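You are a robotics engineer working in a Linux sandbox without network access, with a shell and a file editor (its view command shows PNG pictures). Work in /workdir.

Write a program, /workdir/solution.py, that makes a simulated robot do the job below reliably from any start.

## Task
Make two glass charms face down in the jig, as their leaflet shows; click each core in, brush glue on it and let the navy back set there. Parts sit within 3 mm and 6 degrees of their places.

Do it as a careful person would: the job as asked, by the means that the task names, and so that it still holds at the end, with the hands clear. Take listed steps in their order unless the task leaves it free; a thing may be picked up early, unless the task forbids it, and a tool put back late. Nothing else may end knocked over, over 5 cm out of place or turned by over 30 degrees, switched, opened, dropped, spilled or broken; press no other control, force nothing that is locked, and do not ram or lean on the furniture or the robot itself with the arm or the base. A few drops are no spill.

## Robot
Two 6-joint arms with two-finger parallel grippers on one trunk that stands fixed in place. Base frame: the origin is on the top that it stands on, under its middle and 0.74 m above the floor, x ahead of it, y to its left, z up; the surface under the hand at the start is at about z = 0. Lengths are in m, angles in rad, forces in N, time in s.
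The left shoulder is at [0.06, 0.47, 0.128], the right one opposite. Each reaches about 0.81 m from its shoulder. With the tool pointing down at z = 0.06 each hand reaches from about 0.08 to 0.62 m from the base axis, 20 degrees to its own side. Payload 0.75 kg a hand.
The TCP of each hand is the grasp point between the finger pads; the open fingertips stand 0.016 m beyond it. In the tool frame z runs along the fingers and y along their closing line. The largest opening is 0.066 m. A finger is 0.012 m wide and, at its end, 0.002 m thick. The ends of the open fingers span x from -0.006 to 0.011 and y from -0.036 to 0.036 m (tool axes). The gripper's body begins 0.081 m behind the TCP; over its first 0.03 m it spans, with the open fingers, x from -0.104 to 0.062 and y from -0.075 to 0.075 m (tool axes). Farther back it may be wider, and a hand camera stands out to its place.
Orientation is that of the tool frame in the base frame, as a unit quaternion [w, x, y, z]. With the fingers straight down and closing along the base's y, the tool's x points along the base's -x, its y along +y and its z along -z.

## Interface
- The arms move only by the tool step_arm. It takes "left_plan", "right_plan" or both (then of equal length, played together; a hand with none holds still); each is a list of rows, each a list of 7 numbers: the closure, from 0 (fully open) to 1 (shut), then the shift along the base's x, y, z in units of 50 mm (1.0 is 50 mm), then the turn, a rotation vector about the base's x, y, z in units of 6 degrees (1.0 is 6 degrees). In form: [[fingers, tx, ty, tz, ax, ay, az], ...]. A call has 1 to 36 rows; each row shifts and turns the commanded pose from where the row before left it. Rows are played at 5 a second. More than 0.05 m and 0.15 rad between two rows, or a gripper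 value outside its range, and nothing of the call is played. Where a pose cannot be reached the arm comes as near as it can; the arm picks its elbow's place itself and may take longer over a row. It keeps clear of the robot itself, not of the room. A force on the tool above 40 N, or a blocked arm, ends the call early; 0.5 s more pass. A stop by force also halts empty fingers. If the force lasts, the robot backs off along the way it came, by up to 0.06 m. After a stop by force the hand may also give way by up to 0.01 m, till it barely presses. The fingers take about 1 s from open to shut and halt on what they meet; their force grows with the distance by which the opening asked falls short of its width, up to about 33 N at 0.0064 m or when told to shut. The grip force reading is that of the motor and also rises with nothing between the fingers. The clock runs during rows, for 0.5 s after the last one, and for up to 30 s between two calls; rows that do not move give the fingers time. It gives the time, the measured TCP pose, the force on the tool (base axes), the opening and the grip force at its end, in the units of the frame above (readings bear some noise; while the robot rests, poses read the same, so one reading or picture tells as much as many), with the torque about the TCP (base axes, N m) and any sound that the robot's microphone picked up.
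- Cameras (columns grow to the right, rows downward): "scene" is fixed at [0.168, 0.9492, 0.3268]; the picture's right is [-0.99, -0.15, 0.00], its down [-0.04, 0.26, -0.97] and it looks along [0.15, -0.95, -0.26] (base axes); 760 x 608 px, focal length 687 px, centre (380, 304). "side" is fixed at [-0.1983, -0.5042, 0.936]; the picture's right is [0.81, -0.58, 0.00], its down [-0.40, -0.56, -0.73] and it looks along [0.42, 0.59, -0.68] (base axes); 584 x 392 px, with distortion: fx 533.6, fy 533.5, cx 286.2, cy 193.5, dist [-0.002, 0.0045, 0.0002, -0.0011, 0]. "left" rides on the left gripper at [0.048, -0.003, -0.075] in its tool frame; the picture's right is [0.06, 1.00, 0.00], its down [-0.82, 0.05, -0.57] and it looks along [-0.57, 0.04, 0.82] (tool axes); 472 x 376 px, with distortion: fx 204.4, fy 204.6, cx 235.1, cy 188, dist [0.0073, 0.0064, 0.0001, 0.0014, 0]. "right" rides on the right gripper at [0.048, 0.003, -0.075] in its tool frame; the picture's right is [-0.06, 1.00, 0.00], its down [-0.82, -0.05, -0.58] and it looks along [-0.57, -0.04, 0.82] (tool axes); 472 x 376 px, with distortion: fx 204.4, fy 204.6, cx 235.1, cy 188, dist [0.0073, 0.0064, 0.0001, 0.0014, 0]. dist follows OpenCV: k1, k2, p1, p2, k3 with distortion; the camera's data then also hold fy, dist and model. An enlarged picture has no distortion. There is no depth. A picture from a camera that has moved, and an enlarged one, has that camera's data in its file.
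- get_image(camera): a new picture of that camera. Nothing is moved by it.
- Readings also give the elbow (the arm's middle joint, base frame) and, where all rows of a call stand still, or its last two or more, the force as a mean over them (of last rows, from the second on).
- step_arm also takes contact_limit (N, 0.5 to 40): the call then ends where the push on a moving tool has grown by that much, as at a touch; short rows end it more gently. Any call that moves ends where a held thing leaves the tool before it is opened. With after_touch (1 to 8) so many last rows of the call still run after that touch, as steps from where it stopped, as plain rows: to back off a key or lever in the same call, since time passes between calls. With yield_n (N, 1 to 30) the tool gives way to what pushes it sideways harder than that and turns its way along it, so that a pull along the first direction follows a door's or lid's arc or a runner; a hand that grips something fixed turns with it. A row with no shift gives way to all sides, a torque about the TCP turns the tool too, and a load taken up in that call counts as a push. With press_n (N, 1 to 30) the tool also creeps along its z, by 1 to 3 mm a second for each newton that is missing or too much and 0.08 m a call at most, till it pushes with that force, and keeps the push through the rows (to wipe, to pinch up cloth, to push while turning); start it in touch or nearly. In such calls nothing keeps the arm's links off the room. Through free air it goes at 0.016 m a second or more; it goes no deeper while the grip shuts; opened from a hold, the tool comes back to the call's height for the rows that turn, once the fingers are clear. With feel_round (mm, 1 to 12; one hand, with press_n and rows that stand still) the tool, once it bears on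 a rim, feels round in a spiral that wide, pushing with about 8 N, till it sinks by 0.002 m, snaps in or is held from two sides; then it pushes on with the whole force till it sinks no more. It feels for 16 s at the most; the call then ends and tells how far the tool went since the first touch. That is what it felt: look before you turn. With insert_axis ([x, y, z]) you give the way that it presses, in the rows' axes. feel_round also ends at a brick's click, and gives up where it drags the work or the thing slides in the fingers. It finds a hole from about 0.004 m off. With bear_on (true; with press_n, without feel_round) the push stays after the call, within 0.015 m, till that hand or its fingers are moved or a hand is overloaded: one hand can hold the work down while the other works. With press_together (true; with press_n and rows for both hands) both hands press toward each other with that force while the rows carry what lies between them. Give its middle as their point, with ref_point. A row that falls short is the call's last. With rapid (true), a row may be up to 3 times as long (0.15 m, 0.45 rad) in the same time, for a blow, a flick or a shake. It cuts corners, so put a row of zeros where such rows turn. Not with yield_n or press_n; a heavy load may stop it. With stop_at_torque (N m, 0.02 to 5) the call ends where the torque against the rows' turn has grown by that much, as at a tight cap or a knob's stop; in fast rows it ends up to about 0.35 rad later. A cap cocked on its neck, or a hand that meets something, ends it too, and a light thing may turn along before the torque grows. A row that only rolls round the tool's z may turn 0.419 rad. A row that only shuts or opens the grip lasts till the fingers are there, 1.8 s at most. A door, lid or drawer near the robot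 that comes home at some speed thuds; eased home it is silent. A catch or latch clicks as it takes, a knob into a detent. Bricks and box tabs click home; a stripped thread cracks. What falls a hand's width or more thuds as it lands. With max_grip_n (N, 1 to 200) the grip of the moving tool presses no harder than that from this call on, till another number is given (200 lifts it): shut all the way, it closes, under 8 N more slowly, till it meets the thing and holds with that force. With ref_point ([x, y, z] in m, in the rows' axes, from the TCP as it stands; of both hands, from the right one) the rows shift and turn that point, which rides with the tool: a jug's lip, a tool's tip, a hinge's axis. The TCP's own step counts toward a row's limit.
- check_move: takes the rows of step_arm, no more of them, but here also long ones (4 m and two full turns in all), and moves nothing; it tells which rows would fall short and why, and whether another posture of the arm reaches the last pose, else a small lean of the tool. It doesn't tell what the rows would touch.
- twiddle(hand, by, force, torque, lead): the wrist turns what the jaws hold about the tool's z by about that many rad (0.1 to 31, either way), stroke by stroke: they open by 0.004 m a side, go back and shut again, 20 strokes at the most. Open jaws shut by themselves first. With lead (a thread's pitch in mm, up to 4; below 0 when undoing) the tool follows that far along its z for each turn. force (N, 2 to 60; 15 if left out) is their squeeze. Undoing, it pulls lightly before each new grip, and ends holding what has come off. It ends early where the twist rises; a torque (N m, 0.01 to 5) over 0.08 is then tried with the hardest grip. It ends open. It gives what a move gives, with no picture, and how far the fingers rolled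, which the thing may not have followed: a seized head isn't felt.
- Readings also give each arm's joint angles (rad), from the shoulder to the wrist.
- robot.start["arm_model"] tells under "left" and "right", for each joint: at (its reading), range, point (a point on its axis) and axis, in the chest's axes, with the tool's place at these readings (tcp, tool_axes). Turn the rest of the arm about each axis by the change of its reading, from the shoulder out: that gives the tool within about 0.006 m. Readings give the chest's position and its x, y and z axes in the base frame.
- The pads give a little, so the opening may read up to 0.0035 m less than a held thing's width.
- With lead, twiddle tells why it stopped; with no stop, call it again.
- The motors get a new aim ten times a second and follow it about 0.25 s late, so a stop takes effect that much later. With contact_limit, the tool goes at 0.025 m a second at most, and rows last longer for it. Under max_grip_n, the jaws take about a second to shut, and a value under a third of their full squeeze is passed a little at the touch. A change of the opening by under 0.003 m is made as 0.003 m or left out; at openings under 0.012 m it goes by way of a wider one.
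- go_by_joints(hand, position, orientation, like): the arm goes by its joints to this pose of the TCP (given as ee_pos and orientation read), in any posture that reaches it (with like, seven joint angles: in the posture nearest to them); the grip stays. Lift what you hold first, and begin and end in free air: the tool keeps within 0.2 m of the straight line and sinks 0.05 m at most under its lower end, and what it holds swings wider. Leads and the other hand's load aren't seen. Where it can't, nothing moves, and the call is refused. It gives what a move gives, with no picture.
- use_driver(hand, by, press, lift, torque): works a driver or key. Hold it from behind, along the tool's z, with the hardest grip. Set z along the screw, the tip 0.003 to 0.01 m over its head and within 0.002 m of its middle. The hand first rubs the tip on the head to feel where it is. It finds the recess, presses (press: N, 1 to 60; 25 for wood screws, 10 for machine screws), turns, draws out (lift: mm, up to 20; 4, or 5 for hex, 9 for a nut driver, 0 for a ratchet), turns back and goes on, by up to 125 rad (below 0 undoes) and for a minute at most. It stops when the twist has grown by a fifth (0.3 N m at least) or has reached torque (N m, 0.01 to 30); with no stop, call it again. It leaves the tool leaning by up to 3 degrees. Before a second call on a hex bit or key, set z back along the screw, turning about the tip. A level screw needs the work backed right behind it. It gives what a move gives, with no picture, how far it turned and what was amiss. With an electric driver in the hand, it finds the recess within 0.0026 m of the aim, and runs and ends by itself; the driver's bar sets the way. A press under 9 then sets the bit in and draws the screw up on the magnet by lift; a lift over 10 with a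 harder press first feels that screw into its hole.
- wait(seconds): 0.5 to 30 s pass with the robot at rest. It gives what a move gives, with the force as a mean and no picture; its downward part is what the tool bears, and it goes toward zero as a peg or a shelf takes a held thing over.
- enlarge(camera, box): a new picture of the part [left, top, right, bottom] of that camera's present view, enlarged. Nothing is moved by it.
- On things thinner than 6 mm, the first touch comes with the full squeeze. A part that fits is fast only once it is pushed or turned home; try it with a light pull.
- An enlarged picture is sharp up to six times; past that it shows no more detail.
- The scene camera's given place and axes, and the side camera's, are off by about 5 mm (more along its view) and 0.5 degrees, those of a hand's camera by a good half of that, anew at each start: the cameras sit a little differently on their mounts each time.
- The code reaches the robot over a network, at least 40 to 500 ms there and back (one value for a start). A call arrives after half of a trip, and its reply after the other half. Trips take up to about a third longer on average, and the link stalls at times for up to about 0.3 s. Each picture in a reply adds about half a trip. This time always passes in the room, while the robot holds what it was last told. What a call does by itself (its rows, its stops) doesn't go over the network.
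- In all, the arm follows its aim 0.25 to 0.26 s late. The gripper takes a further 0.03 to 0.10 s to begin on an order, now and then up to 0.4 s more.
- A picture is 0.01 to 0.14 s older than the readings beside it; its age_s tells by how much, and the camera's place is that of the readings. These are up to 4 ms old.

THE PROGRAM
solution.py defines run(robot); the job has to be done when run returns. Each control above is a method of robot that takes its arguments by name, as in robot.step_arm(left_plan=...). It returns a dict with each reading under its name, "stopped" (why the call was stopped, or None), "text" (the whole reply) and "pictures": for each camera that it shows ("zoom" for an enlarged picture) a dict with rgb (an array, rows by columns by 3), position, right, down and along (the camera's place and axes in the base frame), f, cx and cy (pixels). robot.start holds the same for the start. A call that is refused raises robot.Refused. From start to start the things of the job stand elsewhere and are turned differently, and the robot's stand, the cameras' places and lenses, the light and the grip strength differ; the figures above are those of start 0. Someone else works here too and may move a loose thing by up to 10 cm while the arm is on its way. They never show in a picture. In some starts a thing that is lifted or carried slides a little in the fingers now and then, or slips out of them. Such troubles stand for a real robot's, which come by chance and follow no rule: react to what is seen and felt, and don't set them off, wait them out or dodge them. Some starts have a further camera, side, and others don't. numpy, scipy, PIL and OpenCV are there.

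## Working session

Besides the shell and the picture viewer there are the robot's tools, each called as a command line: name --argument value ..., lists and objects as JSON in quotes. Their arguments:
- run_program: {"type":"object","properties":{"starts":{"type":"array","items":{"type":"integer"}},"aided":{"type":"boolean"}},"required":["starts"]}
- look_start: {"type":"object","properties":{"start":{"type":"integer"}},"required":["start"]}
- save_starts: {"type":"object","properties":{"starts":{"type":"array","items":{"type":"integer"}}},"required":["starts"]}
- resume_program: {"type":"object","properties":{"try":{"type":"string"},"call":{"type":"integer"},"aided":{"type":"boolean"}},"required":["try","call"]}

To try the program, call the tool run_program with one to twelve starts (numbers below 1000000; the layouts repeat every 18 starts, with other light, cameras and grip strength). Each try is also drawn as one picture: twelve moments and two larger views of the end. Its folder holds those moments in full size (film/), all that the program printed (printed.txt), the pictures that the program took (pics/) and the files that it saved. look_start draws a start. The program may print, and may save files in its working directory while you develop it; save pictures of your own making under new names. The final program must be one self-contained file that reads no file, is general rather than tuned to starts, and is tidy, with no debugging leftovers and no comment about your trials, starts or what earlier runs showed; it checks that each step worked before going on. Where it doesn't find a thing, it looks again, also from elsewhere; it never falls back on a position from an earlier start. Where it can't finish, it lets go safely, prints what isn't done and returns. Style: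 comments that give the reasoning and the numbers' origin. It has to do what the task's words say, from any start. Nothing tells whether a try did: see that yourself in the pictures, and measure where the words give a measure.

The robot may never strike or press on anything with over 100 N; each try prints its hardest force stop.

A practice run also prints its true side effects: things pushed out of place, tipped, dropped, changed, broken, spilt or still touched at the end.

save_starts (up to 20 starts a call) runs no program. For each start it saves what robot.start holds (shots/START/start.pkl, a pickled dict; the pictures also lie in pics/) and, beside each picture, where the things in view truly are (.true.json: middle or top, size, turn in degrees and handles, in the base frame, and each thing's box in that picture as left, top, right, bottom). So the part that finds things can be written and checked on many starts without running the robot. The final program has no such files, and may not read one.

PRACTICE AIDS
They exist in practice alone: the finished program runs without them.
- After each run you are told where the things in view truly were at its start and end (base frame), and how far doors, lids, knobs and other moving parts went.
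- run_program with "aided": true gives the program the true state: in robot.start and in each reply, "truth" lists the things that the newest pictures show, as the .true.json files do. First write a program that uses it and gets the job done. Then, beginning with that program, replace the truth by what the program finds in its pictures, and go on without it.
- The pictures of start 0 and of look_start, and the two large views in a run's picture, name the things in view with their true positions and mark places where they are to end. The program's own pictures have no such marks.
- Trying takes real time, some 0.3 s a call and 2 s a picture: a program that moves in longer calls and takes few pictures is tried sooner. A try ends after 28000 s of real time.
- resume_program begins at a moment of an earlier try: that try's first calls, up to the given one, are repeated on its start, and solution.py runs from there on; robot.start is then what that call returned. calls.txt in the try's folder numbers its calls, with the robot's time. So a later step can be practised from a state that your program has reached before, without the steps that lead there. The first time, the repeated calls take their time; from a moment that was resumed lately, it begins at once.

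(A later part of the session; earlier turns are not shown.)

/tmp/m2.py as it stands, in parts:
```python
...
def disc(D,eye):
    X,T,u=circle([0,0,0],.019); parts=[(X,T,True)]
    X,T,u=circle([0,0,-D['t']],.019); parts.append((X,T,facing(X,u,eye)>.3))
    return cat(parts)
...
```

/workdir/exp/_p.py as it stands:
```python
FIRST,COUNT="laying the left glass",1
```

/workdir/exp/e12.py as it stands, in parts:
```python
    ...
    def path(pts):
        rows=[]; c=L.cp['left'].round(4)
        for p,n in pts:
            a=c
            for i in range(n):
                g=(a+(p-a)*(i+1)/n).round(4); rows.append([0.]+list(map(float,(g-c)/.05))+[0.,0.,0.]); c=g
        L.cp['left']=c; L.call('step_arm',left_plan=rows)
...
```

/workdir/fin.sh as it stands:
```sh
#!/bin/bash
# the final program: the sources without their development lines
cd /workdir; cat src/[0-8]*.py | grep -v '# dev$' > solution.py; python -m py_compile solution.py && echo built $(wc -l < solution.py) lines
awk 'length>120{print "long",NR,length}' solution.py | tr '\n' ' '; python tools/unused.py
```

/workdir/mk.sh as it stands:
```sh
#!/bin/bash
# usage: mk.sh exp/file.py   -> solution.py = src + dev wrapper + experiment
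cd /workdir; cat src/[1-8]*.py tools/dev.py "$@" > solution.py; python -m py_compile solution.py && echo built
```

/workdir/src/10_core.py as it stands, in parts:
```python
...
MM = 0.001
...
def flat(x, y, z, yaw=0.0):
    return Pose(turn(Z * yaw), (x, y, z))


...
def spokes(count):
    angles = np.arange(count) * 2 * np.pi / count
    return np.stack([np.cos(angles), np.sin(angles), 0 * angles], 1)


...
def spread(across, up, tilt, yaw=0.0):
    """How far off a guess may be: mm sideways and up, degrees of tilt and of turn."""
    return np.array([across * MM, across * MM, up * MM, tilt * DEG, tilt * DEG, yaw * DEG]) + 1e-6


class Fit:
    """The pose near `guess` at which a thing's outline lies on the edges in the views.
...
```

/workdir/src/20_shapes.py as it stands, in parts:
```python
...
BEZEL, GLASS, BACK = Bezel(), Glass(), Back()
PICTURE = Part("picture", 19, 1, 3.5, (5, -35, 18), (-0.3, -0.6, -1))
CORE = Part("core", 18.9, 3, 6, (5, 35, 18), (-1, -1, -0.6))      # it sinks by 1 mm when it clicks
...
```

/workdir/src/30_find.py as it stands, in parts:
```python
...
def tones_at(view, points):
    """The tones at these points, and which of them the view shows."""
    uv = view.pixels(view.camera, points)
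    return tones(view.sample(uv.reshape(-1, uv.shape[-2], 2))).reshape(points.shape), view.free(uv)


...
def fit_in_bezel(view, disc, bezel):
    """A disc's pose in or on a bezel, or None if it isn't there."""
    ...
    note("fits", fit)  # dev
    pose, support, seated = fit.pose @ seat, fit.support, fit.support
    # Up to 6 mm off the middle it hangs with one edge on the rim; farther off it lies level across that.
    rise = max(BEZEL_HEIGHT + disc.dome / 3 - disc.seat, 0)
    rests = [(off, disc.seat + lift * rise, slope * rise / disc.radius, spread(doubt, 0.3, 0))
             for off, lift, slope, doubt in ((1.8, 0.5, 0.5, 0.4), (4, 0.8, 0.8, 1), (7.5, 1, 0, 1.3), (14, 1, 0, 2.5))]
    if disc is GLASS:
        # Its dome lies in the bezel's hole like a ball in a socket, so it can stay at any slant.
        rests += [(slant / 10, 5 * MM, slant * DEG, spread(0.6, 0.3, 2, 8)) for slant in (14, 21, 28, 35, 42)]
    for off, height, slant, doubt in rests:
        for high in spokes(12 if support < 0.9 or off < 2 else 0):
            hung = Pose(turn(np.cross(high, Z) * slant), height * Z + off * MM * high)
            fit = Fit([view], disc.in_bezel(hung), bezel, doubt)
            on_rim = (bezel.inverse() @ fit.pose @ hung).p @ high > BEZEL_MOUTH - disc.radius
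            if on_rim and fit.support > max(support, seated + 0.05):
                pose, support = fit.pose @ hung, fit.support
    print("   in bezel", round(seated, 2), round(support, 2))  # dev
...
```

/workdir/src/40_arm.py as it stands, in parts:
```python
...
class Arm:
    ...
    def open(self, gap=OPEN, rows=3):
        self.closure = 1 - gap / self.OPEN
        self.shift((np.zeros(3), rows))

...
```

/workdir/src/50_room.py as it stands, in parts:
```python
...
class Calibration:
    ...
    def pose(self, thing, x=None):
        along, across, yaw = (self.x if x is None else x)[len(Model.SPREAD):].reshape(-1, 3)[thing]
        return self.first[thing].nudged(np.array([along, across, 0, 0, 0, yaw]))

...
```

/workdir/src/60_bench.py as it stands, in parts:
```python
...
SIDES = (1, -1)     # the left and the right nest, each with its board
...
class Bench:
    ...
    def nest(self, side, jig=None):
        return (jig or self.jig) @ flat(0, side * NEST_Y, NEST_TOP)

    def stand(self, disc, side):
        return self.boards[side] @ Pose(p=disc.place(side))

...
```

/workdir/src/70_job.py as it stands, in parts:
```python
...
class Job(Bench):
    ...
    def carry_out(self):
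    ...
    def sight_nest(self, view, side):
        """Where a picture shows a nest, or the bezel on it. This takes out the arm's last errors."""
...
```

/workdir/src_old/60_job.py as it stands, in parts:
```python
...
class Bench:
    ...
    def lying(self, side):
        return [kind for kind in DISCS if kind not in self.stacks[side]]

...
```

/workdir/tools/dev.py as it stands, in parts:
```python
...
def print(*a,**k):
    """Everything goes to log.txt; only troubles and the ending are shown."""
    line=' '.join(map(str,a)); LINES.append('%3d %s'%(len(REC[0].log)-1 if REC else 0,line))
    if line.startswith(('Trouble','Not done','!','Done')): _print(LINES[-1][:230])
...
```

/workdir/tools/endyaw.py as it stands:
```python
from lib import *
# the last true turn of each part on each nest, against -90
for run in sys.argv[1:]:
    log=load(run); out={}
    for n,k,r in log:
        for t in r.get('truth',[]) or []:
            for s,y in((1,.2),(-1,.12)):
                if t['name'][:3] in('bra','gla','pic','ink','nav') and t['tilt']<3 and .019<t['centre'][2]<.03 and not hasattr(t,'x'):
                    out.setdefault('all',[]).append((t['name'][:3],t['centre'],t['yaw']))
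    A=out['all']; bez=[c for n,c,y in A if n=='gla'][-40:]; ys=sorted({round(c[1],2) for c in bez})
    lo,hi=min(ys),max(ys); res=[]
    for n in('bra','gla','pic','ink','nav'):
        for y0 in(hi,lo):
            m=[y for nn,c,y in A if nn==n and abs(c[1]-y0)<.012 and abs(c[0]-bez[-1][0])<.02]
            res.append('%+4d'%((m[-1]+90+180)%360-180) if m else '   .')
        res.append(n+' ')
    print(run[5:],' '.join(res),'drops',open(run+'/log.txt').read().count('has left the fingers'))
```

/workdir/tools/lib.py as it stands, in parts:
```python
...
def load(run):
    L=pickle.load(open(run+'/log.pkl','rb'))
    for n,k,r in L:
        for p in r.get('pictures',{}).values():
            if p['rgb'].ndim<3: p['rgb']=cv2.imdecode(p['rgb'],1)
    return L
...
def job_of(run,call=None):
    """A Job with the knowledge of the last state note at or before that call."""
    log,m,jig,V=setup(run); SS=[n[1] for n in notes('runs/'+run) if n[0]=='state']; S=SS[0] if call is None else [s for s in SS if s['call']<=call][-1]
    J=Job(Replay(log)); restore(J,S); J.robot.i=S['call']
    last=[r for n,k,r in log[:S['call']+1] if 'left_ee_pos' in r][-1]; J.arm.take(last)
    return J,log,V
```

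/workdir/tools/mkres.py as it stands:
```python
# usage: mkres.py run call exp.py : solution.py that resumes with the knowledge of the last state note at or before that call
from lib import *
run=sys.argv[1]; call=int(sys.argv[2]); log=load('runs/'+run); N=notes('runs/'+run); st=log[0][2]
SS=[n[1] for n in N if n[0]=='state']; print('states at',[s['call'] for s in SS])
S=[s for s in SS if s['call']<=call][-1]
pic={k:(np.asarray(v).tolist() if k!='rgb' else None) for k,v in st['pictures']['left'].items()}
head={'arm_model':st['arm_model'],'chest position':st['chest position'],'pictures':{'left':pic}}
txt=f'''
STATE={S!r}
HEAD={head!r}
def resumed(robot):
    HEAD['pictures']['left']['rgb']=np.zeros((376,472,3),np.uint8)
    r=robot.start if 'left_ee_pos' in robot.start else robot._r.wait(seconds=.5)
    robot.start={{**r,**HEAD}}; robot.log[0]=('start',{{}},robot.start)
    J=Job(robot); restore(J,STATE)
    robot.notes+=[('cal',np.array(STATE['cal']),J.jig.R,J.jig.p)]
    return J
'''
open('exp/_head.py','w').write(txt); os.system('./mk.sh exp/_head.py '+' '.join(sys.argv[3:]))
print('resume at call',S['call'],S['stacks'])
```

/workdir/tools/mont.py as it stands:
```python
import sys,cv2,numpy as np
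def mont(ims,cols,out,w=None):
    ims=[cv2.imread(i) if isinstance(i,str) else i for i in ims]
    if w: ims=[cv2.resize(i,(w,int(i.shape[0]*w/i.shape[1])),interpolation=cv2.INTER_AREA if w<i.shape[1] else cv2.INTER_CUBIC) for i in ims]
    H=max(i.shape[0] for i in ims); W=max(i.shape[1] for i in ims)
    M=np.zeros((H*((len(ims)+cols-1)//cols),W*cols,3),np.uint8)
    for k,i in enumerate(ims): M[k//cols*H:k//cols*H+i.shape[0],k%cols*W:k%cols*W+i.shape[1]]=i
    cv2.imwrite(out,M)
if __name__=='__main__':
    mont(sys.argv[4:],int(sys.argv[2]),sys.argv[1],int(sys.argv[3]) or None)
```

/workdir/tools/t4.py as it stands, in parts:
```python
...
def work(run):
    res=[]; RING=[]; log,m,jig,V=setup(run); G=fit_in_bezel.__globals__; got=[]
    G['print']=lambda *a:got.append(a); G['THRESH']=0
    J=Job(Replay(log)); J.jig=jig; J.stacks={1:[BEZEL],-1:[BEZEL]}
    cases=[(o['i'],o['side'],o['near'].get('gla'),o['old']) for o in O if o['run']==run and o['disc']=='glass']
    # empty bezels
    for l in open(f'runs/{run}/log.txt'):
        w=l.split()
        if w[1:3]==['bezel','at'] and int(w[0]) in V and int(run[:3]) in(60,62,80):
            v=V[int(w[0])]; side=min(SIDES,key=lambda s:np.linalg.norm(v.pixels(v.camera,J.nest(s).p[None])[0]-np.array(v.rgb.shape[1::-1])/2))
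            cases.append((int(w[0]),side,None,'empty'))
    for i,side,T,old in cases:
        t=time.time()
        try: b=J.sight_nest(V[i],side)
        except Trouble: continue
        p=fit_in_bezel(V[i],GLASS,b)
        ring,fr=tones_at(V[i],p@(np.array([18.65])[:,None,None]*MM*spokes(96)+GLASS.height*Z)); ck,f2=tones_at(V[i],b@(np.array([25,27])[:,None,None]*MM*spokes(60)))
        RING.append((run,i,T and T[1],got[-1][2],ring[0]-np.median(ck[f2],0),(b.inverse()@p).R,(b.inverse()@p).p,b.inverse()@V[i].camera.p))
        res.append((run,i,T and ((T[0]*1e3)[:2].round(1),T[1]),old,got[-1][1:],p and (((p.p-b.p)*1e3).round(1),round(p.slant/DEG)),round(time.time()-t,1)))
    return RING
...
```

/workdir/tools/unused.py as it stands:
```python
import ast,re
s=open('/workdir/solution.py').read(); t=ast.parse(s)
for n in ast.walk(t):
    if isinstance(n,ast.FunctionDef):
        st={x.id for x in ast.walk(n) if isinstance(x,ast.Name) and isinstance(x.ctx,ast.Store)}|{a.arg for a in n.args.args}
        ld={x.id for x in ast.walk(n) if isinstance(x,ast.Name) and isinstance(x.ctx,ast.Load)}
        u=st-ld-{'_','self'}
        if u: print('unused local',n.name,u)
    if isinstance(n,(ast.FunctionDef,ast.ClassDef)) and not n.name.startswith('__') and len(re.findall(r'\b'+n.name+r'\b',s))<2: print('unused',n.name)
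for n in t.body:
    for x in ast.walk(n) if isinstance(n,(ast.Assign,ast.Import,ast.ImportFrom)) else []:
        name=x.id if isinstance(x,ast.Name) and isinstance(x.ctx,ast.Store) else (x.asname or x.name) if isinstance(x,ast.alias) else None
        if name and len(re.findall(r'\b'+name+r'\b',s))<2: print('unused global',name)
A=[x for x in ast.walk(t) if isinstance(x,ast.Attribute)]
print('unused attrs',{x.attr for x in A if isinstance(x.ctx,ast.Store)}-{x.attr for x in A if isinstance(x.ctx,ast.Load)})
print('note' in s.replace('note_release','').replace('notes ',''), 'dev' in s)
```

resume_program --try "080_start72" --call 115 --aided true

```text
start 72: the program ran to its end; ended at 300 s after 13 calls; force stops 0; side effects: none; picture: runs/082_start72/film.png
truly, at the start (base frame, m): brass bezel middle [0.447, 0.154, 0.004], turned 99.0 degrees; glass cabochon middle [0.224, 0.382, 0.018], turned -82.0 degrees; picture disc middle [0.313, 0.324, 0.019], turned -82.0 degrees; navy card back middle [0.384, 0.333, 0.019], turned -82.0 degrees; brass bezel middle [0.192, 0.097, 0.004], turned 159.0 degrees; glass cabochon middle [0.33, -0.083, 0.018], turned -93.0 degrees; picture disc middle [0.413, -0.017, 0.019], turned -93.0 degrees; navy card back middle [0.485, -0.02, 0.019], turned -93.0 degrees; inked core middle [0.303, 0.393, 0.02], turned -82.0 degrees; inked core middle [0.41, -0.087, 0.02], turned -93.0 degrees; brush glue middle [0.475, -0.09, 0.068], turned -93.0 degrees; right layer board middle [0.407, -0.052, 0.022], turned -93.0 degrees; spine strap middle [0.285, -0.199, 0.021], turned -90.0 degrees; sample charm middle [0.377, 0.403, 0.014], turned -82.0 degrees; left layer board middle [0.303, 0.358, 0.009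], turned -82.0 degrees; trim board middle [0.285, -0.225, 0.008], turned -90.0 degrees
truly, at the end (base frame, m): brass bezel middle [0.345, 0.2, 0.024], turned -90.0 degrees; glass cabochon middle [0.335, 0.2, 0.02], turned -89.0 degrees; picture disc middle [0.313, 0.324, 0.019], turned -82.0 degrees; navy card back middle [0.384, 0.333, 0.019], turned -82.0 degrees; brass bezel middle [0.345, 0.12, 0.024], turned -91.0 degrees; glass cabochon middle [0.33, -0.083, 0.018], turned -93.0 degrees; picture disc middle [0.413, -0.017, 0.019], turned -93.0 degrees; navy card back middle [0.485, -0.02, 0.019], turned -93.0 degrees; inked core middle [0.303, 0.393, 0.02], turned -82.0 degrees; inked core middle [0.41, -0.087, 0.02], turned -93.0 degrees; left layer board middle [0.303, 0.358, 0.009], turned -82.0 degrees; sample charm middle [0.376, 0.403, 0.014], turned -82.0 degrees; album front cover middle [0.425, -0.375, 0.018], turned -90.0 degrees; album back cover middle [0.285, -0.375, 0.012], turned -90.0 degrees; album page middle [0.425, -0.463, 0.017], turned -90.0 degrees; charm leaflet middle [0.617, 0.263, 0.133], turned -91.0 degrees
 13 Done: both charms are made.
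```

```bash
cd /workdir && for r in 081_start72 082_start72; do python - <<EOF
import pickle
L=pickle.load(open('/workdir/runs/$r/log.pkl','rb'))
for i,(n,k,r) in enumerate(L[:6]): print(i,n,r.get('time'),r.get('left_finger_gap'),r.get('stopped'),[(t['centre'],t['tilt']) for t in r.get('truth',[]) if 'glass' in t['name']][:1])
EOF
head -8 runs/$r/log.txt | cut -c1-140; done; sed -n 112,121p runs/080_start72/calls.txt; python - <<EOF
import pickle
L=pickle.load(open('/workdir/runs/080_start72/log.pkl','rb'))
for i in range(112,120): n,k,r=L[i]; print(i,n,r.get('time'),r.get('left_finger_gap'),r.get('stopped'))
EOF
```

```text
0 start 264.7 0.0192 stopped in row 5 (left hand): the held thing left the tool; the commanded pose is now the measured one [([0.335, 0.204, 0.024], 31)]
1 step_arm 266.9 0.0003 None [([0.339, 0.204, 0.026], 51)]
2 step_arm 267.8 0.0003 None [([0.339, 0.204, 0.026], 51)]
3 step_arm 272.5 0.0003 None [([0.339, 0.204, 0.026], 51)]
4 enlarge None None None [([0.339, 0.204, 0.026], 51)]
5 step_arm 273.8 0.0003 None [([0.339, 0.204, 0.026], 51)]
  4    held [0.54 0.05 0.27] -0.7 0.2
  4 Trouble: the glass isn't seen between the fingers.
  7    held [ 3.67 -0.22  0.89] 4.8 0.34
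  7 Trouble: the glass isn't seen between the fingers.
 10    held [1.05 0.13 0.95] -0.8 0.44
 10    nest [-0.   -0.15  0.47] 0.93 [-0.28 -0.07] 0.89
 13    held [ 1.76 -0.01  0.15] -0.1 0.1
 13 Trouble: the glass isn't seen between the fingers.
0 start 266.7 0.0371 None [([0.335, 0.2, 0.028], 1)]
1 step_arm 269.0 0.0371 None [([0.335, 0.199, 0.065], 1)]
2 step_arm 269.9 0.0371 None [([0.356, 0.178, 0.081], 3)]
3 step_arm 274.6 0.0371 None [([0.361, 0.176, 0.061], 3)]
4 enlarge None None None [([0.361, 0.176, 0.061], 3)]
5 step_arm 279.6 0.0371 None [([0.335, 0.2, 0.034], 3)]
  4    held [ 0.09 -0.04  0.07] -0.1 0.95
  4    nest [-0.13  0.11  0.46] 0.78 [-0.09 -0.41] 0.96
  8    lay [ -0.18   0.08 -10.5 ]
 13    nest [-0.08  0.08  0.51] 0.94 [ 0.13 -0.56] 0.94
 13    in bezel 0.91 0.91
 13    inspect tab 0 0 TRUE bra(345,200 y-90 t0 z28) gla(335,200 y-89 t0 z23)
 13    disc at [-0.21  0.11  0.  ] 0
 13    tab 1
112 252.7 s step_arm
113 257.3 s step_arm
114 262.0 s step_arm
115 264.7 s step_arm
116 265.8 s step_arm
117 268.0 s step_arm
118 269.7 s step_arm
119 270.6 s step_arm
120 270.8 s enlarge
121 273.6 s step_arm
112 step_arm 252.7 0.0371 None
113 step_arm 257.3 0.0371 None
114 step_arm 262.0 0.0371 None
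115 step_arm 264.7 0.0192 stopped in row 5 (left hand): the held thing left the tool; the commanded pose is now the measured one
116 step_arm 265.8 0.0266 None
117 step_arm 268.0 0.0266 None
118 step_arm 269.7 0.0658 None
119 step_arm 270.6 0.0658 None
```

```bash
cd /workdir && sed -i 's/for slant in (14, 21, 28, 35, 42)\]/for slant in range(14, 57, 7)]/' src/30_find.py && cat > exp/hung.py <<'EOF'
def experiment(robot):
    J=resumed(robot); J.held=None; J.stacks[SIDE]=[BEZEL,GLASS]; J.let_go_at=flat(*J.nest(SIDE).p[:2],0,J.jig.yaw); J.lying.pop((GLASS,SIDE),None); J.unsure.discard((GLASS,SIDE)); J.arm.closure=1-J.arm.gap/J.arm.OPEN
    steps=J.steps()[1:]; J.steps=lambda:[s for s in steps if s[1:]==(J.add,GLASS,SIDE)]
    J.carry_out()
EOF
echo 'SIDE=1' > exp/_p.py; python tools/mkres.py 080_start72 120 exp/_p.py exp/hung.py
```

```text
built
states at [39, 39, 70, 97, 115, 120, 200, 264, 272, 280, 293, 307, 318]
resume at call 120 {1: 1, -1: 1}
```

resume_program --try "080_start72" --call 120 --aided true

```text
start 72: the program ran to its end; ended at 275 s after 3 calls; force stops 0; side effects: none; picture: runs/083_start72/film.png
truly, at the start (base frame, m): brass bezel middle [0.447, 0.154, 0.004], turned 99.0 degrees; glass cabochon middle [0.224, 0.382, 0.018], turned -82.0 degrees; picture disc middle [0.313, 0.324, 0.019], turned -82.0 degrees; navy card back middle [0.384, 0.333, 0.019], turned -82.0 degrees; brass bezel middle [0.192, 0.097, 0.004], turned 159.0 degrees; glass cabochon middle [0.33, -0.083, 0.018], turned -93.0 degrees; picture disc middle [0.413, -0.017, 0.019], turned -93.0 degrees; navy card back middle [0.485, -0.02, 0.019], turned -93.0 degrees; inked core middle [0.303, 0.393, 0.02], turned -82.0 degrees;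 inked core middle [0.41, -0.087, 0.02], turned -93.0 degrees; brush glue middle [0.475, -0.09, 0.068], turned -93.0 degrees; right layer board middle [0.407, -0.052, 0.022], turned -93.0 degrees; spine strap middle [0.285, -0.199, 0.021], turned -90.0 degrees; sample charm middle [0.377, 0.403, 0.014], turned -82.0 degrees; left layer board middle [0.303, 0.358, 0.009], turned -82.0 degrees; trim board middle [0.285, -0.225, 0.008], turned -90.0 degrees
truly, at the end (base frame, m): brass bezel middle [0.344, 0.2, 0.024], turned -90.0 degrees; glass cabochon middle [0.335, 0.2, 0.02], turned -90.0 degrees; picture disc middle [0.313, 0.324, 0.019], turned -82.0 degrees; navy card back middle [0.384, 0.333, 0.019], turned -82.0 degrees; brass bezel middle [0.345, 0.12, 0.024], turned -91.0 degrees; glass cabochon middle [0.33, -0.083, 0.018], turned -93.0 degrees; picture disc middle [0.413, -0.017, 0.019], turned -93.0 degrees; navy card back middle [0.485, -0.02, 0.019], turned -93.0 degrees; inked core middle [0.303, 0.393, 0.02], turned -82.0 degrees; inked core middle [0.41, -0.087, 0.02], turned -93.0 degrees; left layer board middle [0.303, 0.358, 0.009], turned -82.0 degrees; sample charm middle [0.376, 0.403, 0.014], turned -82.0 degrees; album front cover middle [0.425, -0.375, 0.018], turned -90.0 degrees; album back cover middle [0.285, -0.375, 0.012], turned -90.0 degrees; album page middle [0.425, -0.463, 0.017], turned -90.0 degrees; right layer board middle [0.407, -0.052, 0.022], turned -93.0 degrees
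  3 Done: both charms are made.
```

```bash
cd /workdir && cut -c1-150 runs/083_start72/log.txt; echo 'SIDE=-1' > exp/_p.py; python tools/mkres.py 080_start41 201 exp/_p.py exp/hung.py
```

```text
  3    nest [-0.07 -0.13 -0.09] 0.95 [ 0.03 -0.42] 0.9
  3    in bezel 0.96 0.96
  3    inspect tab 0 0 TRUE bra(344,200 y-90 t0 z28) gla(335,200 y-90 t0 z23)
  3    disc at [0.41 0.04 0.  ] 0
  3    tab 0
  3 Done: both charms are made.
built
states at [38, 38, 50, 80, 110, 138, 152, 169, 173, 196, 201]
resume at call 201 {1: 2, -1: 1}
```

resume_program --try "080_start41" --call 201 --aided true

```text
start 41: the program ran to its end; ended at 553 s after 17 calls; force stops 0; side effects: none; picture: runs/084_start41/film.png
truly, at the start (base frame, m): brass bezel middle [0.169, 0.304, 0.008], turned 74.0 degrees; glass cabochon middle [0.226, 0.405, 0.018], turned -103.0 degrees; picture disc middle [0.288, 0.319, 0.019], turned -103.0 degrees; navy card back middle [0.358, 0.302, 0.019], turned -103.0 degrees; brass bezel middle [0.387, 0.141, 0.004], turned -44.0 degrees; glass cabochon middle [0.229, -0.065, 0.018], turned -96.0 degrees; picture disc middle [0.316, -0.003, 0.019], turned -96.0 degrees; navy card back middle [0.387, -0.011, 0.019], turned -96.0 degrees; inked core middle [0.304, 0.387, 0.02], turned -103.0 degrees; inked core middle [0.309, -0.073, 0.02], turned -96.0 degrees; album page middle [0.375, -0.463, 0.017], turned -90.0 degrees; album page middle [0.375, -0.551, 0.017], turned -90.0 degrees; album front cover middle [0.375, -0.375, 0.018], turned -90.0 degrees; album leaflet middle [0.559, -0.375, 0.133], turned -90.0 degrees; page board middle [0.375, -0.375, 0.008], turned -90.0 degrees; nut board middle [0.245, -0.525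, 0.004], turned -90.0 degrees
truly, at the end (base frame, m): brass bezel middle [0.294, 0.201, 0.024], turned -90.0 degrees; glass cabochon middle [0.285, 0.201, 0.02], turned -120.0 degrees; picture disc middle [0.288, 0.318, 0.019], turned -103.0 degrees; navy card back middle [0.359, 0.302, 0.019], turned -103.0 degrees; brass bezel middle [0.295, 0.119, 0.024], turned -91.0 degrees; glass cabochon middle [0.285, 0.119, 0.02], turned -98.0 degrees; picture disc middle [0.316, -0.003, 0.019], turned -96.0 degrees; navy card back middle [0.387, -0.011, 0.019], turned -96.0 degrees; inked core middle [0.304, 0.387, 0.02], turned -103.0 degrees; inked core middle [0.309, -0.073, 0.02], turned -96.0 degrees; right layer board middle [0.307, -0.038, 0.022], turned -96.0 degrees; album page middle [0.375, -0.463, 0.017], turned -90.0 degrees; album page middle [0.375, -0.551, 0.017], turned -90.0 degrees; album front cover middle [0.375, -0.375, 0.018], turned -90.0 degrees; brush glue middle [0.373, -0.08, 0.068], turned -96.0 degrees; album leaflet middle [0.559, -0.375, 0.133], turned -90.0 degrees
 13 Trouble: the right glass didn't lie right.
 17 Done: both charms are made.
```

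```bash
cd /workdir && cut -c1-150 runs/084_start41/log.txt; ./fin.sh
```

```text
  2    nest [-0.13  0.43  0.11] 0.88 [0.06 0.42] 0.84
  2    in bezel 0.35 0.81
  2    inspect tab 0 0 TRUE bra(295,121 y-90 t0 z28) gla(286,124 y-95 t28 z37)
  2    disc at [0.73 3.1  0.  ] 30
  8   slide from [  0.4  -0.7 -13.3] by [-1.47 -6.21 -0.  ]
  9    slid [-0.43  5.61 -2.33] 0.2
 10    slid [-0.2   4.38 -2.47] 0.1
 11    slid [-1.13 -1.04 -5.7 ] -0.2
 12    back by [-1.93  5.71 -0.  ] now [ 0.81 -1.7  -6.63]
 13 Trouble: the right glass didn't lie right.
 17    nest [-0.29  0.25  0.17] 0.95 [ 0.1  -1.09] 0.94
 17    in bezel 0.85 0.85
 17    inspect tab 0 0 TRUE bra(295,119 y-91 t0 z28) gla(285,119 y-98 t0 z23)
 17    disc at [-0.24  0.03  0.  ] 0
 17    tab 0
 17 Done: both charms are made.
built 2185 lines
unused local board_outline {'eye'}
unused local rim_outline {'eye'}
unused local outline {'eye'}
unused attrs set()
False False
```

```bash
cd /workdir && python tools/drops.py runs/080_* | cut -c1-190; echo; python tools/drops.py runs/055_* runs/060_* runs/062_* runs/079_* | cut -c1-190
```

```text
start25 115 bezel -1 F 12 after 6 s row 11 of 33 from [238. -22.  41.] to [268.  18.  61.] jig [280. 159.] (258,5 z15 t17)
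start25 184 glass -1 F 4 after 3 s row 8  of 8 from [189. -43.  17.] to [189. -46.  53.] jig [280. 159.] (195,-43 z18 t2)
start25 211 glass -1 F 4 after 39 s row 8  of 20 from [280. 119.  32.] to [280. 118.  33.] jig [280. 159.] (285,200 z20 t0) (286,120 z23 t13)
start37 205 core 1 F 4 after 5 s row 8  of 8 from [343. 409.  55.] to [320. 201.  76.] jig [283. 159.] (346,269 z2 t0)
start37 240 core 1 F 4 after 2 s row 5  of 8 from [345. 267.   0.] to [346. 267.  17.] jig [283. 159.] (345,269 z2 t0)
start37 256 core 1 F 4 after 2 s row 5  of 8 from [344. 267.   1.] to [343. 268.  14.] jig [283. 159.] (345,268 z2 t0)
start37 412 back 1 F 4 after 4 s row 5  of 5 from [371. 316.  50.] to [307. 178.  79.] jig [283. 159.] (344,233 z1 t0)
start41 152 glass 1 F 4 after 14 s row 4  of 20 from [315. 170.  63.] to [291. 201.  44.] jig [289. 156.] (286,197 z24 t18)
start41 196 glass -1 F 4 after 29 s row 5  of 20 from [288. 116.  33.] to [292. 118.  35.] jig [289. 156.] (285,201 z20 t0) (286,124 z24 t28)
start58 167 picture 1 F 4 after 12 s row 4  of 20 from [359. 177.  64.] to [336. 204.  36.] jig [336. 160.] (347,190 z28 t0)
start72 115 glass 1 F 4 after 32 s row 5  of 20 from [342. 202.  30.] to [349. 211.  32.] jig [343. 163.] (335,204 z24 t29)
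80 3517

start18 163 picture 1 F 4 after 12 s row 4  of 20 from [366. 179.  60.] to [344. 208.  40.] jig [343. 163.] (388,161 z7 t158)
start25 194 picture 1 F 4 after 6 s row 4  of 20 from [300. 174.  68.] to [303. 177.  69.] jig [280. 159.] (309,173 z21 t26)
start25 212 picture 1 F 4 after 4 s row 4  of 4 from [303. 172.  55.] to [310. 189.  75.] jig [280. 159.] (335,176 z8 t24)
start25 272 picture -1 F 4 after 2 s row 6  of 8 from [287.  -4.  18.] to [287.  -4.  37.] jig [280. 159.] (293,-2 z19 t0)
start27 102 glass 1 F 4 after 5 s row 7  of 7 from [176. 352.  57.] to [312. 178.  70.] jig [291. 161.] (391,113 z4 t180)
start28 94 bezel -1 F 12 after 6 s row 8  of 8 from [392.  93.  38.] to [312. 107.  82.] jig [277. 157.] (383,82 z4 t0) (294,200 z24 t0)
start32 191 picture -1 F 4 after 2 s row 5  of 8 from [280. -13.  17.] to [280. -14.  32.] jig [282. 158.] (283,-11 z19 t0)
start34 188 picture 1 F 4 after 13 s row 4  of 20 from [306. 176.  62.] to [286. 204.  41.] jig [284. 160.] (309,176 z22 t29)
start37 243 core -1 F 4 after 5 s row 7  of 7 from [361. -78.  49.] to [302.  86.  91.] jig [284. 159.] (285,200 z26 t0) (329,35 z8 t20)
start37 414 back 1 F 4 after 5 s row 5  of 5 from [373. 313.  51.] to [308. 176.  81.] jig [284. 159.] (344,245 z1 t0)
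start38 181 picture -1 F 4 after 4 s row 4  of 4 from [381.  35.  48.] to [346. 105.  76.] jig [330. 208.] (335,249 z24 t0) (374,67 z9 t0)
start40 165 picture 1 F 4 after 13 s row 8  of 20 from [360. 175.  61.] to [335. 201.  31.] jig [336. 160.] (335,202 z27 t8)
start41 184 picture 1 F 4 after 2 s row 5  of 8 from [292. 314.  18.] to [292. 314.  32.] jig [289. 156.] (288,317 z19 t0)
start41 200 picture 1 F 4 after 4 s row 3  of 5 from [291. 313.  53.] to [310. 243.  71.] jig [289. 156.] (295,287 z9 t0)
start41 310 core 1 F 4 after 6 s row 7  of 7 from [309. 381.  55.] to [313. 173.  76.] jig [289. 156.] (331,173 z11 t30)
start42 86 bezel -1 F 12 after 3 s row 8  of 8 from [378. -67.   9.] to [377. -70.  49.] jig [289. 156.] (371,-68 z10 t16)
start50 165 picture 1 F 4 after 12 s row 4  of 20 from [301. 173.  61.] to [285. 200.  38.] jig [282. 158.] (297,187 z28 t0)
start51 177 picture -1 F 4 after 2 s row 5  of 8 from [328.   1.  17.] to [328.  -1.  32.] jig [291. 167.] (319,-9 z19 t0)
start51 194 picture -1 F 4 after 2 s row 5  of 8 from [326.  -1.  17.] to [326.  -2.  32.] jig [291. 167.] (300,-6 z15 t21)
start52 153 glass 1 F 4 after 28 s row 8  of 20 from [285. 199.  30.] to [284. 199.  32.] jig [285. 159.] (287,201 z23 t16)
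start53 334 back 1 F 4 after 20 s row 6  of 20 from [329. 196.  63.] to [295. 205.  41.] jig [296. 165.] (289,205 z28 t0)
422 19961
```

```bash
cd /workdir && python tools/endyaw.py $(for r in runs/047_* runs/052_* runs/055_* runs/056_* runs/057_* runs/058_* runs/059_* runs/060_* runs/061_* runs/062_* runs/080_*; do grep -q "has left the fingers" $r/log.txt && echo $r; done) 2>&1 | cut -c1-140; python - <<'EOF'
import pickle,glob
for s in range(18):
    st=pickle.load(open(f'/workdir/shots/{s}/start.pkl','rb')); p=st['pictures']['scene']
    import numpy as np
    print(s,np.round(p['position'],2),np.round(p['along'],2),round(p['f']),np.shape(p['rgb'])[:2],'side' in st['pictures'])
EOF
```

```text
047_start1   +0   +0 bra    -4   +1 gla    -5   +0 pic    -1   +1 ink    -1   +0 nav  drops 1
047_start10   -2   +0 bra    +5   +1 gla    +1   -2 pic    -1   +5 ink    +1   -1 nav  drops 1
047_start11   -2   -4 bra    -2   +0 gla   -53   +0 pic    -1   +2 ink    +0   +1 nav  drops 1
052_start16   -2   +0 bra    +1   +4 gla    -5   +0 pic    -1   +0 ink    -1    . nav  drops 1
055_start18   +0   -1 bra    +0   +0 gla     .    . pic     .    . ink     .    . nav  drops 1
055_start25   +5   +0 bra    +8   +5 gla   +59   -7 pic    -2   +2 ink    -2   +2 nav  drops 3
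Traceback (most recent call last):
  File "/workdir/tools/endyaw.py", line 11, in <module>
    lo,hi=min(ys),max(ys); res=[]
          ~~~^^^^
ValueError: min() iterable argument is empty
0 [0.17 0.95 0.33] [ 0.15 -0.95 -0.26] 687 (608, 760) True
1 [-0.41 -0.7   0.41] [ 0.72  0.64 -0.26] 670 (608, 760) True
2 [0.03 0.85 0.49] [ 0.27 -0.84 -0.47] 648 (608, 760) True
3 [0.35 0.9  0.43] [-0.19 -0.9  -0.39] 744 (608, 760) True
4 [-0.36 -0.7   0.37] [ 0.71  0.68 -0.18] 604 (608, 760) True
5 [-0.06  0.89  0.49] [ 0.32 -0.84 -0.43] 830 (608, 760) True
6 [0.57 0.74 0.51] [-0.42 -0.74 -0.52] 806 (608, 760) True
7 [-0.13  1.19  0.51] [ 0.33 -0.88 -0.33] 835 (608, 760) True
8 [-0.12  1.16  0.63] [ 0.33 -0.83 -0.44] 835 (608, 760) True
9 [0.1  0.84 0.41] [ 0.24 -0.9  -0.37] 749 (608, 760) True
10 [-0.35 -0.71  0.56] [ 0.65  0.67 -0.36] 644 (608, 760) True
11 [-0.29 -0.72  0.52] [ 0.64  0.68 -0.35] 664 (608, 760) True
12 [0.04 0.97 0.38] [ 0.28 -0.91 -0.31] 809 (608, 760) True
13 [0.25 0.98 0.42] [-0.   -0.94 -0.35] 804 (608, 760) True
14 [0.14 0.9  0.4 ] [ 0.1  -0.93 -0.34] 800 (608, 760) True
15 [-0.41 -0.65  0.57] [ 0.69  0.62 -0.37] 602 (608, 760) True
16 [-0.38 -0.71  0.33] [ 0.71  0.69 -0.15] 603 (608, 760) True
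17 [-0.43 -0.69  0.47] [ 0.7   0.66 -0.28] 603 (608, 760) True
```

```bash
cd /workdir && for r in runs/055_* runs/056_* runs/057_* runs/058_* runs/059_* runs/060_* runs/061_* runs/062_* runs/080_*; do grep -q "has left the fingers" $r/log.txt && python tools/endyaw.py $r 2>/dev/null; done | cut -c1-140; ls start0/pics; python - <<'EOF'
import sys; sys.path.insert(0,'/workdir/tools')
from lib import *
# pictures in which a picture disc lay upside down, and the sample in several starts
ims=[]
for run in sorted(glob.glob('runs/05[5-9]_start18'))+sorted(glob.glob('runs/05[5-9]_start2[07]')):
    try: log=load(run)
    except Exception: continue
    n=0
    for i,(nm,k,r) in enumerate(log):
        if nm=='enlarge' and any('picture' in t['name'] and t['tilt']>150 for t in r.get('truth',[])) and n<2:
            ims.append(list(r['pictures'].values())[0]['rgb'][:,:,::-1].copy()); n+=1; print(run,i)
mont([cv2.resize(i,(472,376)) for i in ims[:4]],4,'view/a.png')
EOF
```

```text
055_start18   +0   -1 bra    +0   +0 gla     .    . pic     .    . ink     .    . nav  drops 1
055_start25   +5   +0 bra    +8   +5 gla   +59   -7 pic    -2   +2 ink    -2   +2 nav  drops 3
055_start28   +1   +1 bra    +0   +1 gla    -2   +0 pic    -1   +1 ink    -1   +2 nav  drops 1
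057_start27   -2   -2 bra  -133 -133 gla     .    . pic     .    . ink     .    . nav  drops 2
059_start20   +0   +0 bra    +2   -2 gla    +1   +0 pic    +1   -1 ink     .    . nav  drops 2
060_start32   -1   +2 bra    -4   +0 gla    -1   -6 pic    -1   +1 ink    -1   +1 nav  drops 1
060_start34   +0   +0 bra    +2   +0 gla    +5   +0 pic    -1   +0 ink    +0   +1 nav  drops 1
060_start37   -2   -1 bra    -5   +5 gla    -6   -1 pic    +0   +0 ink    +0   +1 nav  drops 2
060_start38   +0   -1 bra    +0   -1 gla    +0  +18 pic    +0   -1 ink    +0   +0 nav  drops 1
060_start40   +0   -1 bra    +1   -1 gla    +1   -1 pic    +0   -1 ink    +1   +1 nav  drops 1
060_start41   +2   +1 bra    -1   +1 gla   +17   -4 pic   -10   +6 ink    -1   +2 nav  drops 3
062_start42   +0   -1 bra    -1   +0 gla    -1   +0 pic    +0   +1 ink    -1   +2 nav  drops 1
062_start50   +0   -1 bra    -2   +1 gla    -8   +0 pic    -4   +1 ink    -1   +1 nav  drops 1
062_start51   -1   -1 bra    +1   -1 gla    -1    . pic     .    . ink     .    . nav  drops 2
062_start52   +0   -1 bra    -1   +2 gla    -1   -1 pic    -2   +0 ink    -1   +1 nav  drops 1
062_start53   -1   -1 bra    +5   +0 gla    -2   -1 pic    -1   +0 ink    +0    . nav  drops 1
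080_start25   +1   +0 bra    +0   +3 gla    +1   -2 pic    +0   +0 ink    +0   +0 nav  drops 3
080_start37   +1   -1 bra    +0   +0 gla    +0   -1 pic    -1   +0 ink    +0   +1 nav  drops 4
080_start41   +0   +0 bra   -30  -30 gla     .    . pic     .    . ink     .    . nav  drops 2
080_start58   +2   +3 bra    +0   +4 gla    +1   +2 pic    +1   -2 ink    +0   +0 nav  drops 1
080_start72   +0   +0 bra    +0   +0 gla     .    . pic     .    . ink     .    . nav  drops 1
000_left.json
000_left.png
000_right.json
000_right.png
000_scene.json
000_scene.png
000_side.json
000_side.png
runs/055_start18 168
runs/055_start18 170
runs/058_start18 2
runs/058_start18 4
runs/056_start20 38
runs/056_start20 46
```

View /workdir/view/a.png

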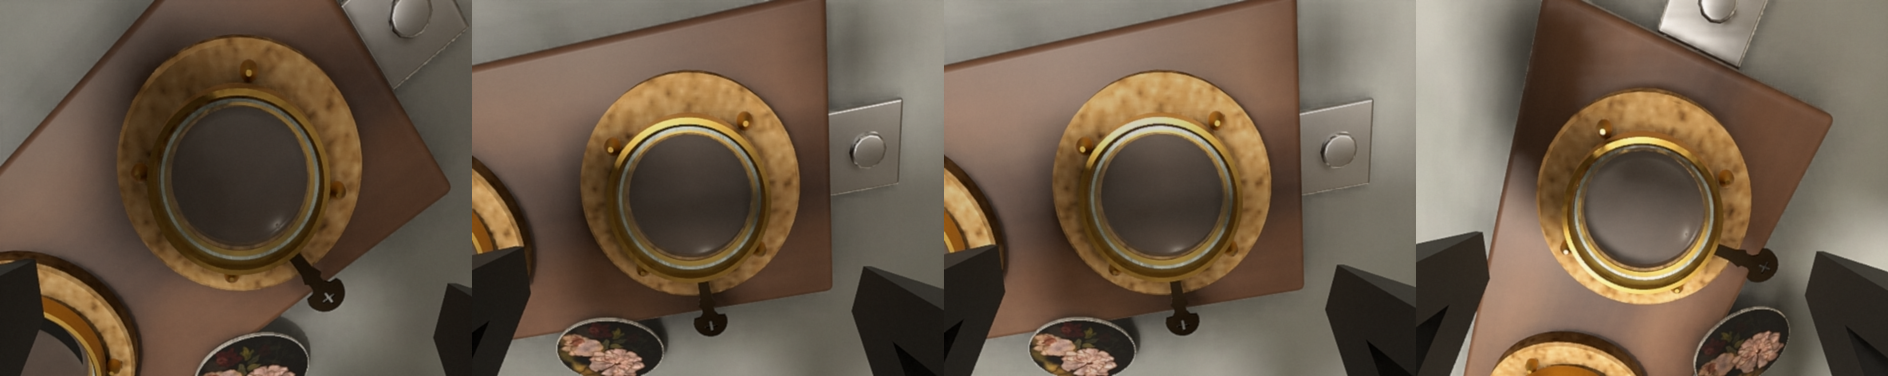

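```bash
cd /workdir && cat > tools/grain.py <<'EOF'
from lib import *
# does a disc's upper face have a grain that tells its turn?  compare the look on the stand with the look in the bezel
G=fit_in_bezel.__globals__; G['print']=lambda *a:None
def rings(view,pose,disc,sm):
    seen,free=tones_at(view,pose@(np.arange(5,17.6,.5)[:,None,None]*MM*spokes(360)+disc.height*Z))
    out=[]
    for c in(0,2):
        r=seen[...,c]-gaussian_filter1d(seen[...,c],sm*8,mode='wrap'); r=gaussian_filter1d(r*free,sm,mode='wrap'); r-=gaussian_filter1d(r,5,axis=0,mode='nearest'); out.append(r)
    return np.array(out)
ims=[]
for run in sys.argv[1:]:
    run=run.replace('runs/','')
    J,log,V=job_of(run); L=[l.split() for l in open(f'runs/{run}/log.txt')]
    for disc in(PICTURE,CORE):
        for side in SIDES:
            j=next((j for j,l in enumerate(L) if l[1:3]==[disc.name,str(side)]),None)
            if j is None: continue
            i0=int(L[j][0]); i1=int(next(l for l in L[j:] if l[1:3]==['in','bezel'])[0])
            f=Fit([V[i0]],disc.outline,J.stand(disc,side),spread(2.5,.7,.7)); J.stacks={1:[BEZEL],-1:[BEZEL]}
            p=fit_in_bezel(V[i1],disc,J.sight_nest(V[i1],side))
            if p is None: continue
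            a,b=rings(V[i0],f.pose,disc,1.5),rings(V[i1],p,disc,1.5); res=[]
            for c in(0,1):
                s=np.fft.irfft((np.fft.rfft(b[c])*np.fft.rfft(a[c]).conj()).sum(0))/np.linalg.norm(a[c])/np.linalg.norm(b[c]); k=s.argmax(); far=np.abs((np.arange(360)-k+180)%360-180)>12
                res.append('%+4d %.2f next %.2f sd %.3f'%((k+180)%360-180,s.max(),s[far].max(),a[c].std()))
            print(run,disc.name,side,' | '.join(res))
            if side==1 and len(ims)<8: ims+=[V[i0].raw[:,:,::-1].copy(),V[i1].raw[:,:,::-1].copy()]
mont([cv2.resize(i,(440,350)) for i in ims],4,'view/a.png')
EOF
python tools/grain.py runs/080_start54 runs/080_start45 runs/080_start48 runs/062_start43 runs/062_start44 runs/062_start46 runs/062_start47 runs/062_start49; sed -n 205,326p src/10_core.py
```

```text
080_start54 picture 1 +150 0.14 next 0.08 sd 0.002 |   +0 0.18 next 0.07 sd 0.001
080_start54 picture -1  -51 0.09 next 0.05 sd 0.003 |   -5 0.10 next 0.07 sd 0.002
080_start54 core 1   +0 0.71 next 0.16 sd 0.014 |   -1 0.71 next 0.14 sd 0.016
080_start54 core -1   +0 0.90 next 0.15 sd 0.013 |   -1 0.90 next 0.15 sd 0.016
080_start45 picture 1  -64 0.08 next 0.06 sd 0.004 | +116 0.08 next 0.06 sd 0.003
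080_start45 picture -1 +175 0.07 next 0.06 sd 0.005 |  -41 0.09 next 0.08 sd 0.003
080_start45 core 1   +0 0.51 next 0.10 sd 0.015 |   -1 0.53 next 0.08 sd 0.018
080_start45 core -1   +0 0.70 next 0.14 sd 0.015 |   +0 0.70 next 0.14 sd 0.017
080_start48 picture 1  +18 0.09 next 0.07 sd 0.001 |   -1 0.15 next 0.09 sd 0.001
080_start48 picture -1 -132 0.13 next 0.11 sd 0.003 |   +0 0.13 next 0.07 sd 0.001
080_start48 core 1   -1 0.72 next 0.16 sd 0.013 |   -1 0.73 next 0.14 sd 0.014
080_start48 core -1   +0 0.88 next 0.15 sd 0.013 |   +0 0.90 next 0.15 sd 0.014
062_start43 picture 1  +86 0.05 next 0.05 sd 0.002 |   -1 0.10 next 0.07 sd 0.001
062_start43 picture -1  -67 0.11 next 0.07 sd 0.002 |   +1 0.10 next 0.07 sd 0.001
062_start43 core 1   +0 0.68 next 0.14 sd 0.013 |   +0 0.68 next 0.11 sd 0.015
062_start43 core -1   +2 0.90 next 0.15 sd 0.013 |   +2 0.92 next 0.15 sd 0.015
062_start44 picture 1  +13 0.16 next 0.09 sd 0.001 | -140 0.11 next 0.10 sd 0.001
062_start44 picture -1 +144 0.08 next 0.06 sd 0.003 | +137 0.15 next 0.14 sd 0.002
062_start44 core 1   +1 0.69 next 0.15 sd 0.011 |   +1 0.69 next 0.11 sd 0.014
062_start44 core -1   -1 0.90 next 0.17 sd 0.013 |   -1 0.91 next 0.16 sd 0.015
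062_start46 picture 1 +169 0.09 next 0.06 sd 0.002 |   +0 0.18 next 0.10 sd 0.001
062_start46 picture -1  +14 0.15 next 0.10 sd 0.003 |  +95 0.14 next 0.10 sd 0.001
062_start46 core 1   +0 0.64 next 0.13 sd 0.014 |   -1 0.63 next 0.11 sd 0.015
062_start46 core -1   +1 0.89 next 0.16 sd 0.014 |   +1 0.90 next 0.17 sd 0.016
062_start47 picture 1 -172 0.07 next 0.07 sd 0.003 | -136 0.09 next 0.07 sd 0.002
062_start47 picture -1  +36 0.10 next 0.09 sd 0.008 | +116 0.08 next 0.07 sd 0.004
062_start47 core 1   -1 0.63 next 0.12 sd 0.014 |   -2 0.59 next 0.08 sd 0.015
062_start47 core -1   +1 0.73 next 0.13 sd 0.016 |   +1 0.75 next 0.13 sd 0.018
062_start49 picture 1  +29 0.11 next 0.09 sd 0.002 |   +0 0.12 next 0.07 sd 0.001
062_start49 picture -1 -144 0.09 next 0.08 sd 0.002 |   -3 0.10 next 0.09 sd 0.001
062_start49 core 1   -1 0.78 next 0.16 sd 0.013 |   -2 0.78 next 0.13 sd 0.014
062_start49 core -1   +0 0.84 next 0.16 sd 0.014 |   +0 0.86 next 0.16 sd 0.016
        return self.centre + self.f * local[..., :2] / np.maximum(local[..., 2:], 5 * MM)

    def sample(self, uv):
        uv = uv.astype(np.float32)
        return cv2.remap(self.rgb, uv[..., 0], uv[..., 1], cv2.INTER_CUBIC,
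                         borderMode=cv2.BORDER_REPLICATE).clip(0, 255)

    def inside(self, uv, margin=8):
        return ((uv > margin) & (uv < self.size - 1 - margin)).all(-1)

    def free(self, uv, margin=1.5 * MM):
        """Which of these pixels lie in the picture and are not behind a finger."""
        free = self.inside(uv)
        for side in (-1, 1):
            corners = self.pixels(self.model.mount, finger_corners(side, self.gap))
            # The finger fills the angle that its three outline edges enclose.
            middle, hidden = (corners[0] + corners[3]) / 2, True
            for a, b in zip(corners[:-1], corners[1:]):
                across = unit([b[1] - a[1], a[0] - b[0]])
                across *= np.sign((middle - a) @ across)
                hidden = hidden & ((uv - a) @ across > -margin * self.f / 0.1)
            free &= ~hidden
        return free


class Outline:
    """Points on the edges of a thing, in its own frame.

    Each has the edge's direction, a direction across it, and the change of log colour
    expected when crossing that way (zero for any change). Such ratios don't depend on
    exposure or colour cast.
    """

    def __init__(self, points, along, across, change):
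        self.columns = [np.broadcast_to(np.array(c, float), np.shape(points))
                        for c in (points, along, across, change)]
        self.points, self.along, self.across, self.change = self.columns

    def __add__(self, other):
        return Outline(*map(np.concatenate, zip(self.columns, other.columns)))

    def __getitem__(self, chosen):
        return Outline(*(column[chosen] for column in self.columns))

    def __len__(self):
        return len(self.points)

    def placed(self, pose):
        return Outline(pose @ self.points, self.along @ pose.R.T, self.across @ pose.R.T, self.change)

    def facing(self, eye):
        """How much the wall under each point faces the eye, from -1 to 1."""
        return (unit(eye - self.points) * self.across).sum(1)


def spokes(count):
    angles = np.arange(count) * 2 * np.pi / count
    return np.stack([np.cos(angles), np.sin(angles), 0 * angles], 1)


def circle(radius, z, change, count=72):
    out = spokes(count)
    return Outline(radius * out + z * Z, np.cross(Z, out), out, change)


def segment(a, b, across, change, count):
    share = np.linspace(0.1, 0.9, count)[:, None]
    return Outline(a + share * (b - a), unit(b - a), across, change)


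class Matches:
    """For each point of an outline, the edge that a picture shows within `reach` pixels."""
    FAINT = 0.045     # a relative change of colour that mere grain can make

    def __init__(self, view, camera, outline, reach, masked=True):
        uv = view.pixels(camera, outline.points)
        seen = view.free(uv) if masked else view.inside(uv)
        if seen.sum() < 6:
            raise Unseen()
        outline, uv = outline[seen], uv[seen]
        along = unit(view.pixels(camera, outline.points + 1e-4 * outline.along) - uv)
        normals = along[:, ::-1] * [1, -1]
        across = view.pixels(camera, outline.points + 1e-4 * outline.across) - uv
        normals *= np.where((normals * across).sum(1) < 0, -1, 1)[:, None]
        steps = np.arange(-reach - 1.5, reach + 1.6, 0.5)
        line = uv[:, None] + steps[:, None] * normals[:, None]
        # Averaging along the edge takes out the grain.
        colours = sum(view.sample(line + k * along[:, None]) for k in (-1.5, 0, 1.5)) / 3
        level = uniform_filter1d(colours, 17, axis=1, mode="nearest")[:, 2:-2] + 10
        change = (colours[:, 4:] - colours[:, :-4]) / level
        length = np.linalg.norm(outline.change, axis=1)[:, None]
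        score = np.where(length > 0, (change * outline.change[:, None]).sum(2) / (length + 1e-9),
                         0.6 * np.linalg.norm(change, axis=2))
        steps = steps[2:-2]
        peak = (score[:, 1:-1] >= score[:, :-2]) & (score[:, 1:-1] >= score[:, 2:])
        weighed = score[:, 1:-1] * peak * np.exp(-0.5 * (steps[1:-1] / reach) ** 2)
        k, rows = weighed.argmax(1) + 1, np.arange(len(uv))
        before, best, after = (score[rows, k + i] for i in (-1, 0, 1))
        self.found = weighed.max(1) > self.FAINT
        self.shift = self.found * (steps[k] + 0.25 * (before - after) / np.minimum(before - 2 * best + after, -1e-9))
        self.view, self.points, self.uv, self.normals = view, outline.points, uv, normals
        self.steps, self.profile = steps, score.clip(0)

    def moved(self, camera):
        """How many pixels the points move across their edges with another pose of the camera."""
        return ((self.view.pixels(camera, self.points) - self.uv) * self.normals).sum(1)

    def misfit(self, camera):
        return (self.moved(camera) - self.shift) * self.found

    def votes(self, moved, blur, contrast):
        """For each row of point shifts, the sum of the edge strengths that they land on."""
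        profile = maximum_filter1d(np.tanh(self.profile / contrast), 1 + 2 * int(blur), axis=1)
        profile = np.pad(gaussian_filter1d(profile, blur, axis=1), ((0, 0), (1, 1)))
        at = np.clip(np.round((moved - self.steps[0]) * 2).astype(int) + 1, 0, profile.shape[1] - 1)
        return profile[np.arange(len(profile)), at].sum(1)


class Unseen(Exception):
    """Too little of an outline lies in a picture."""
```

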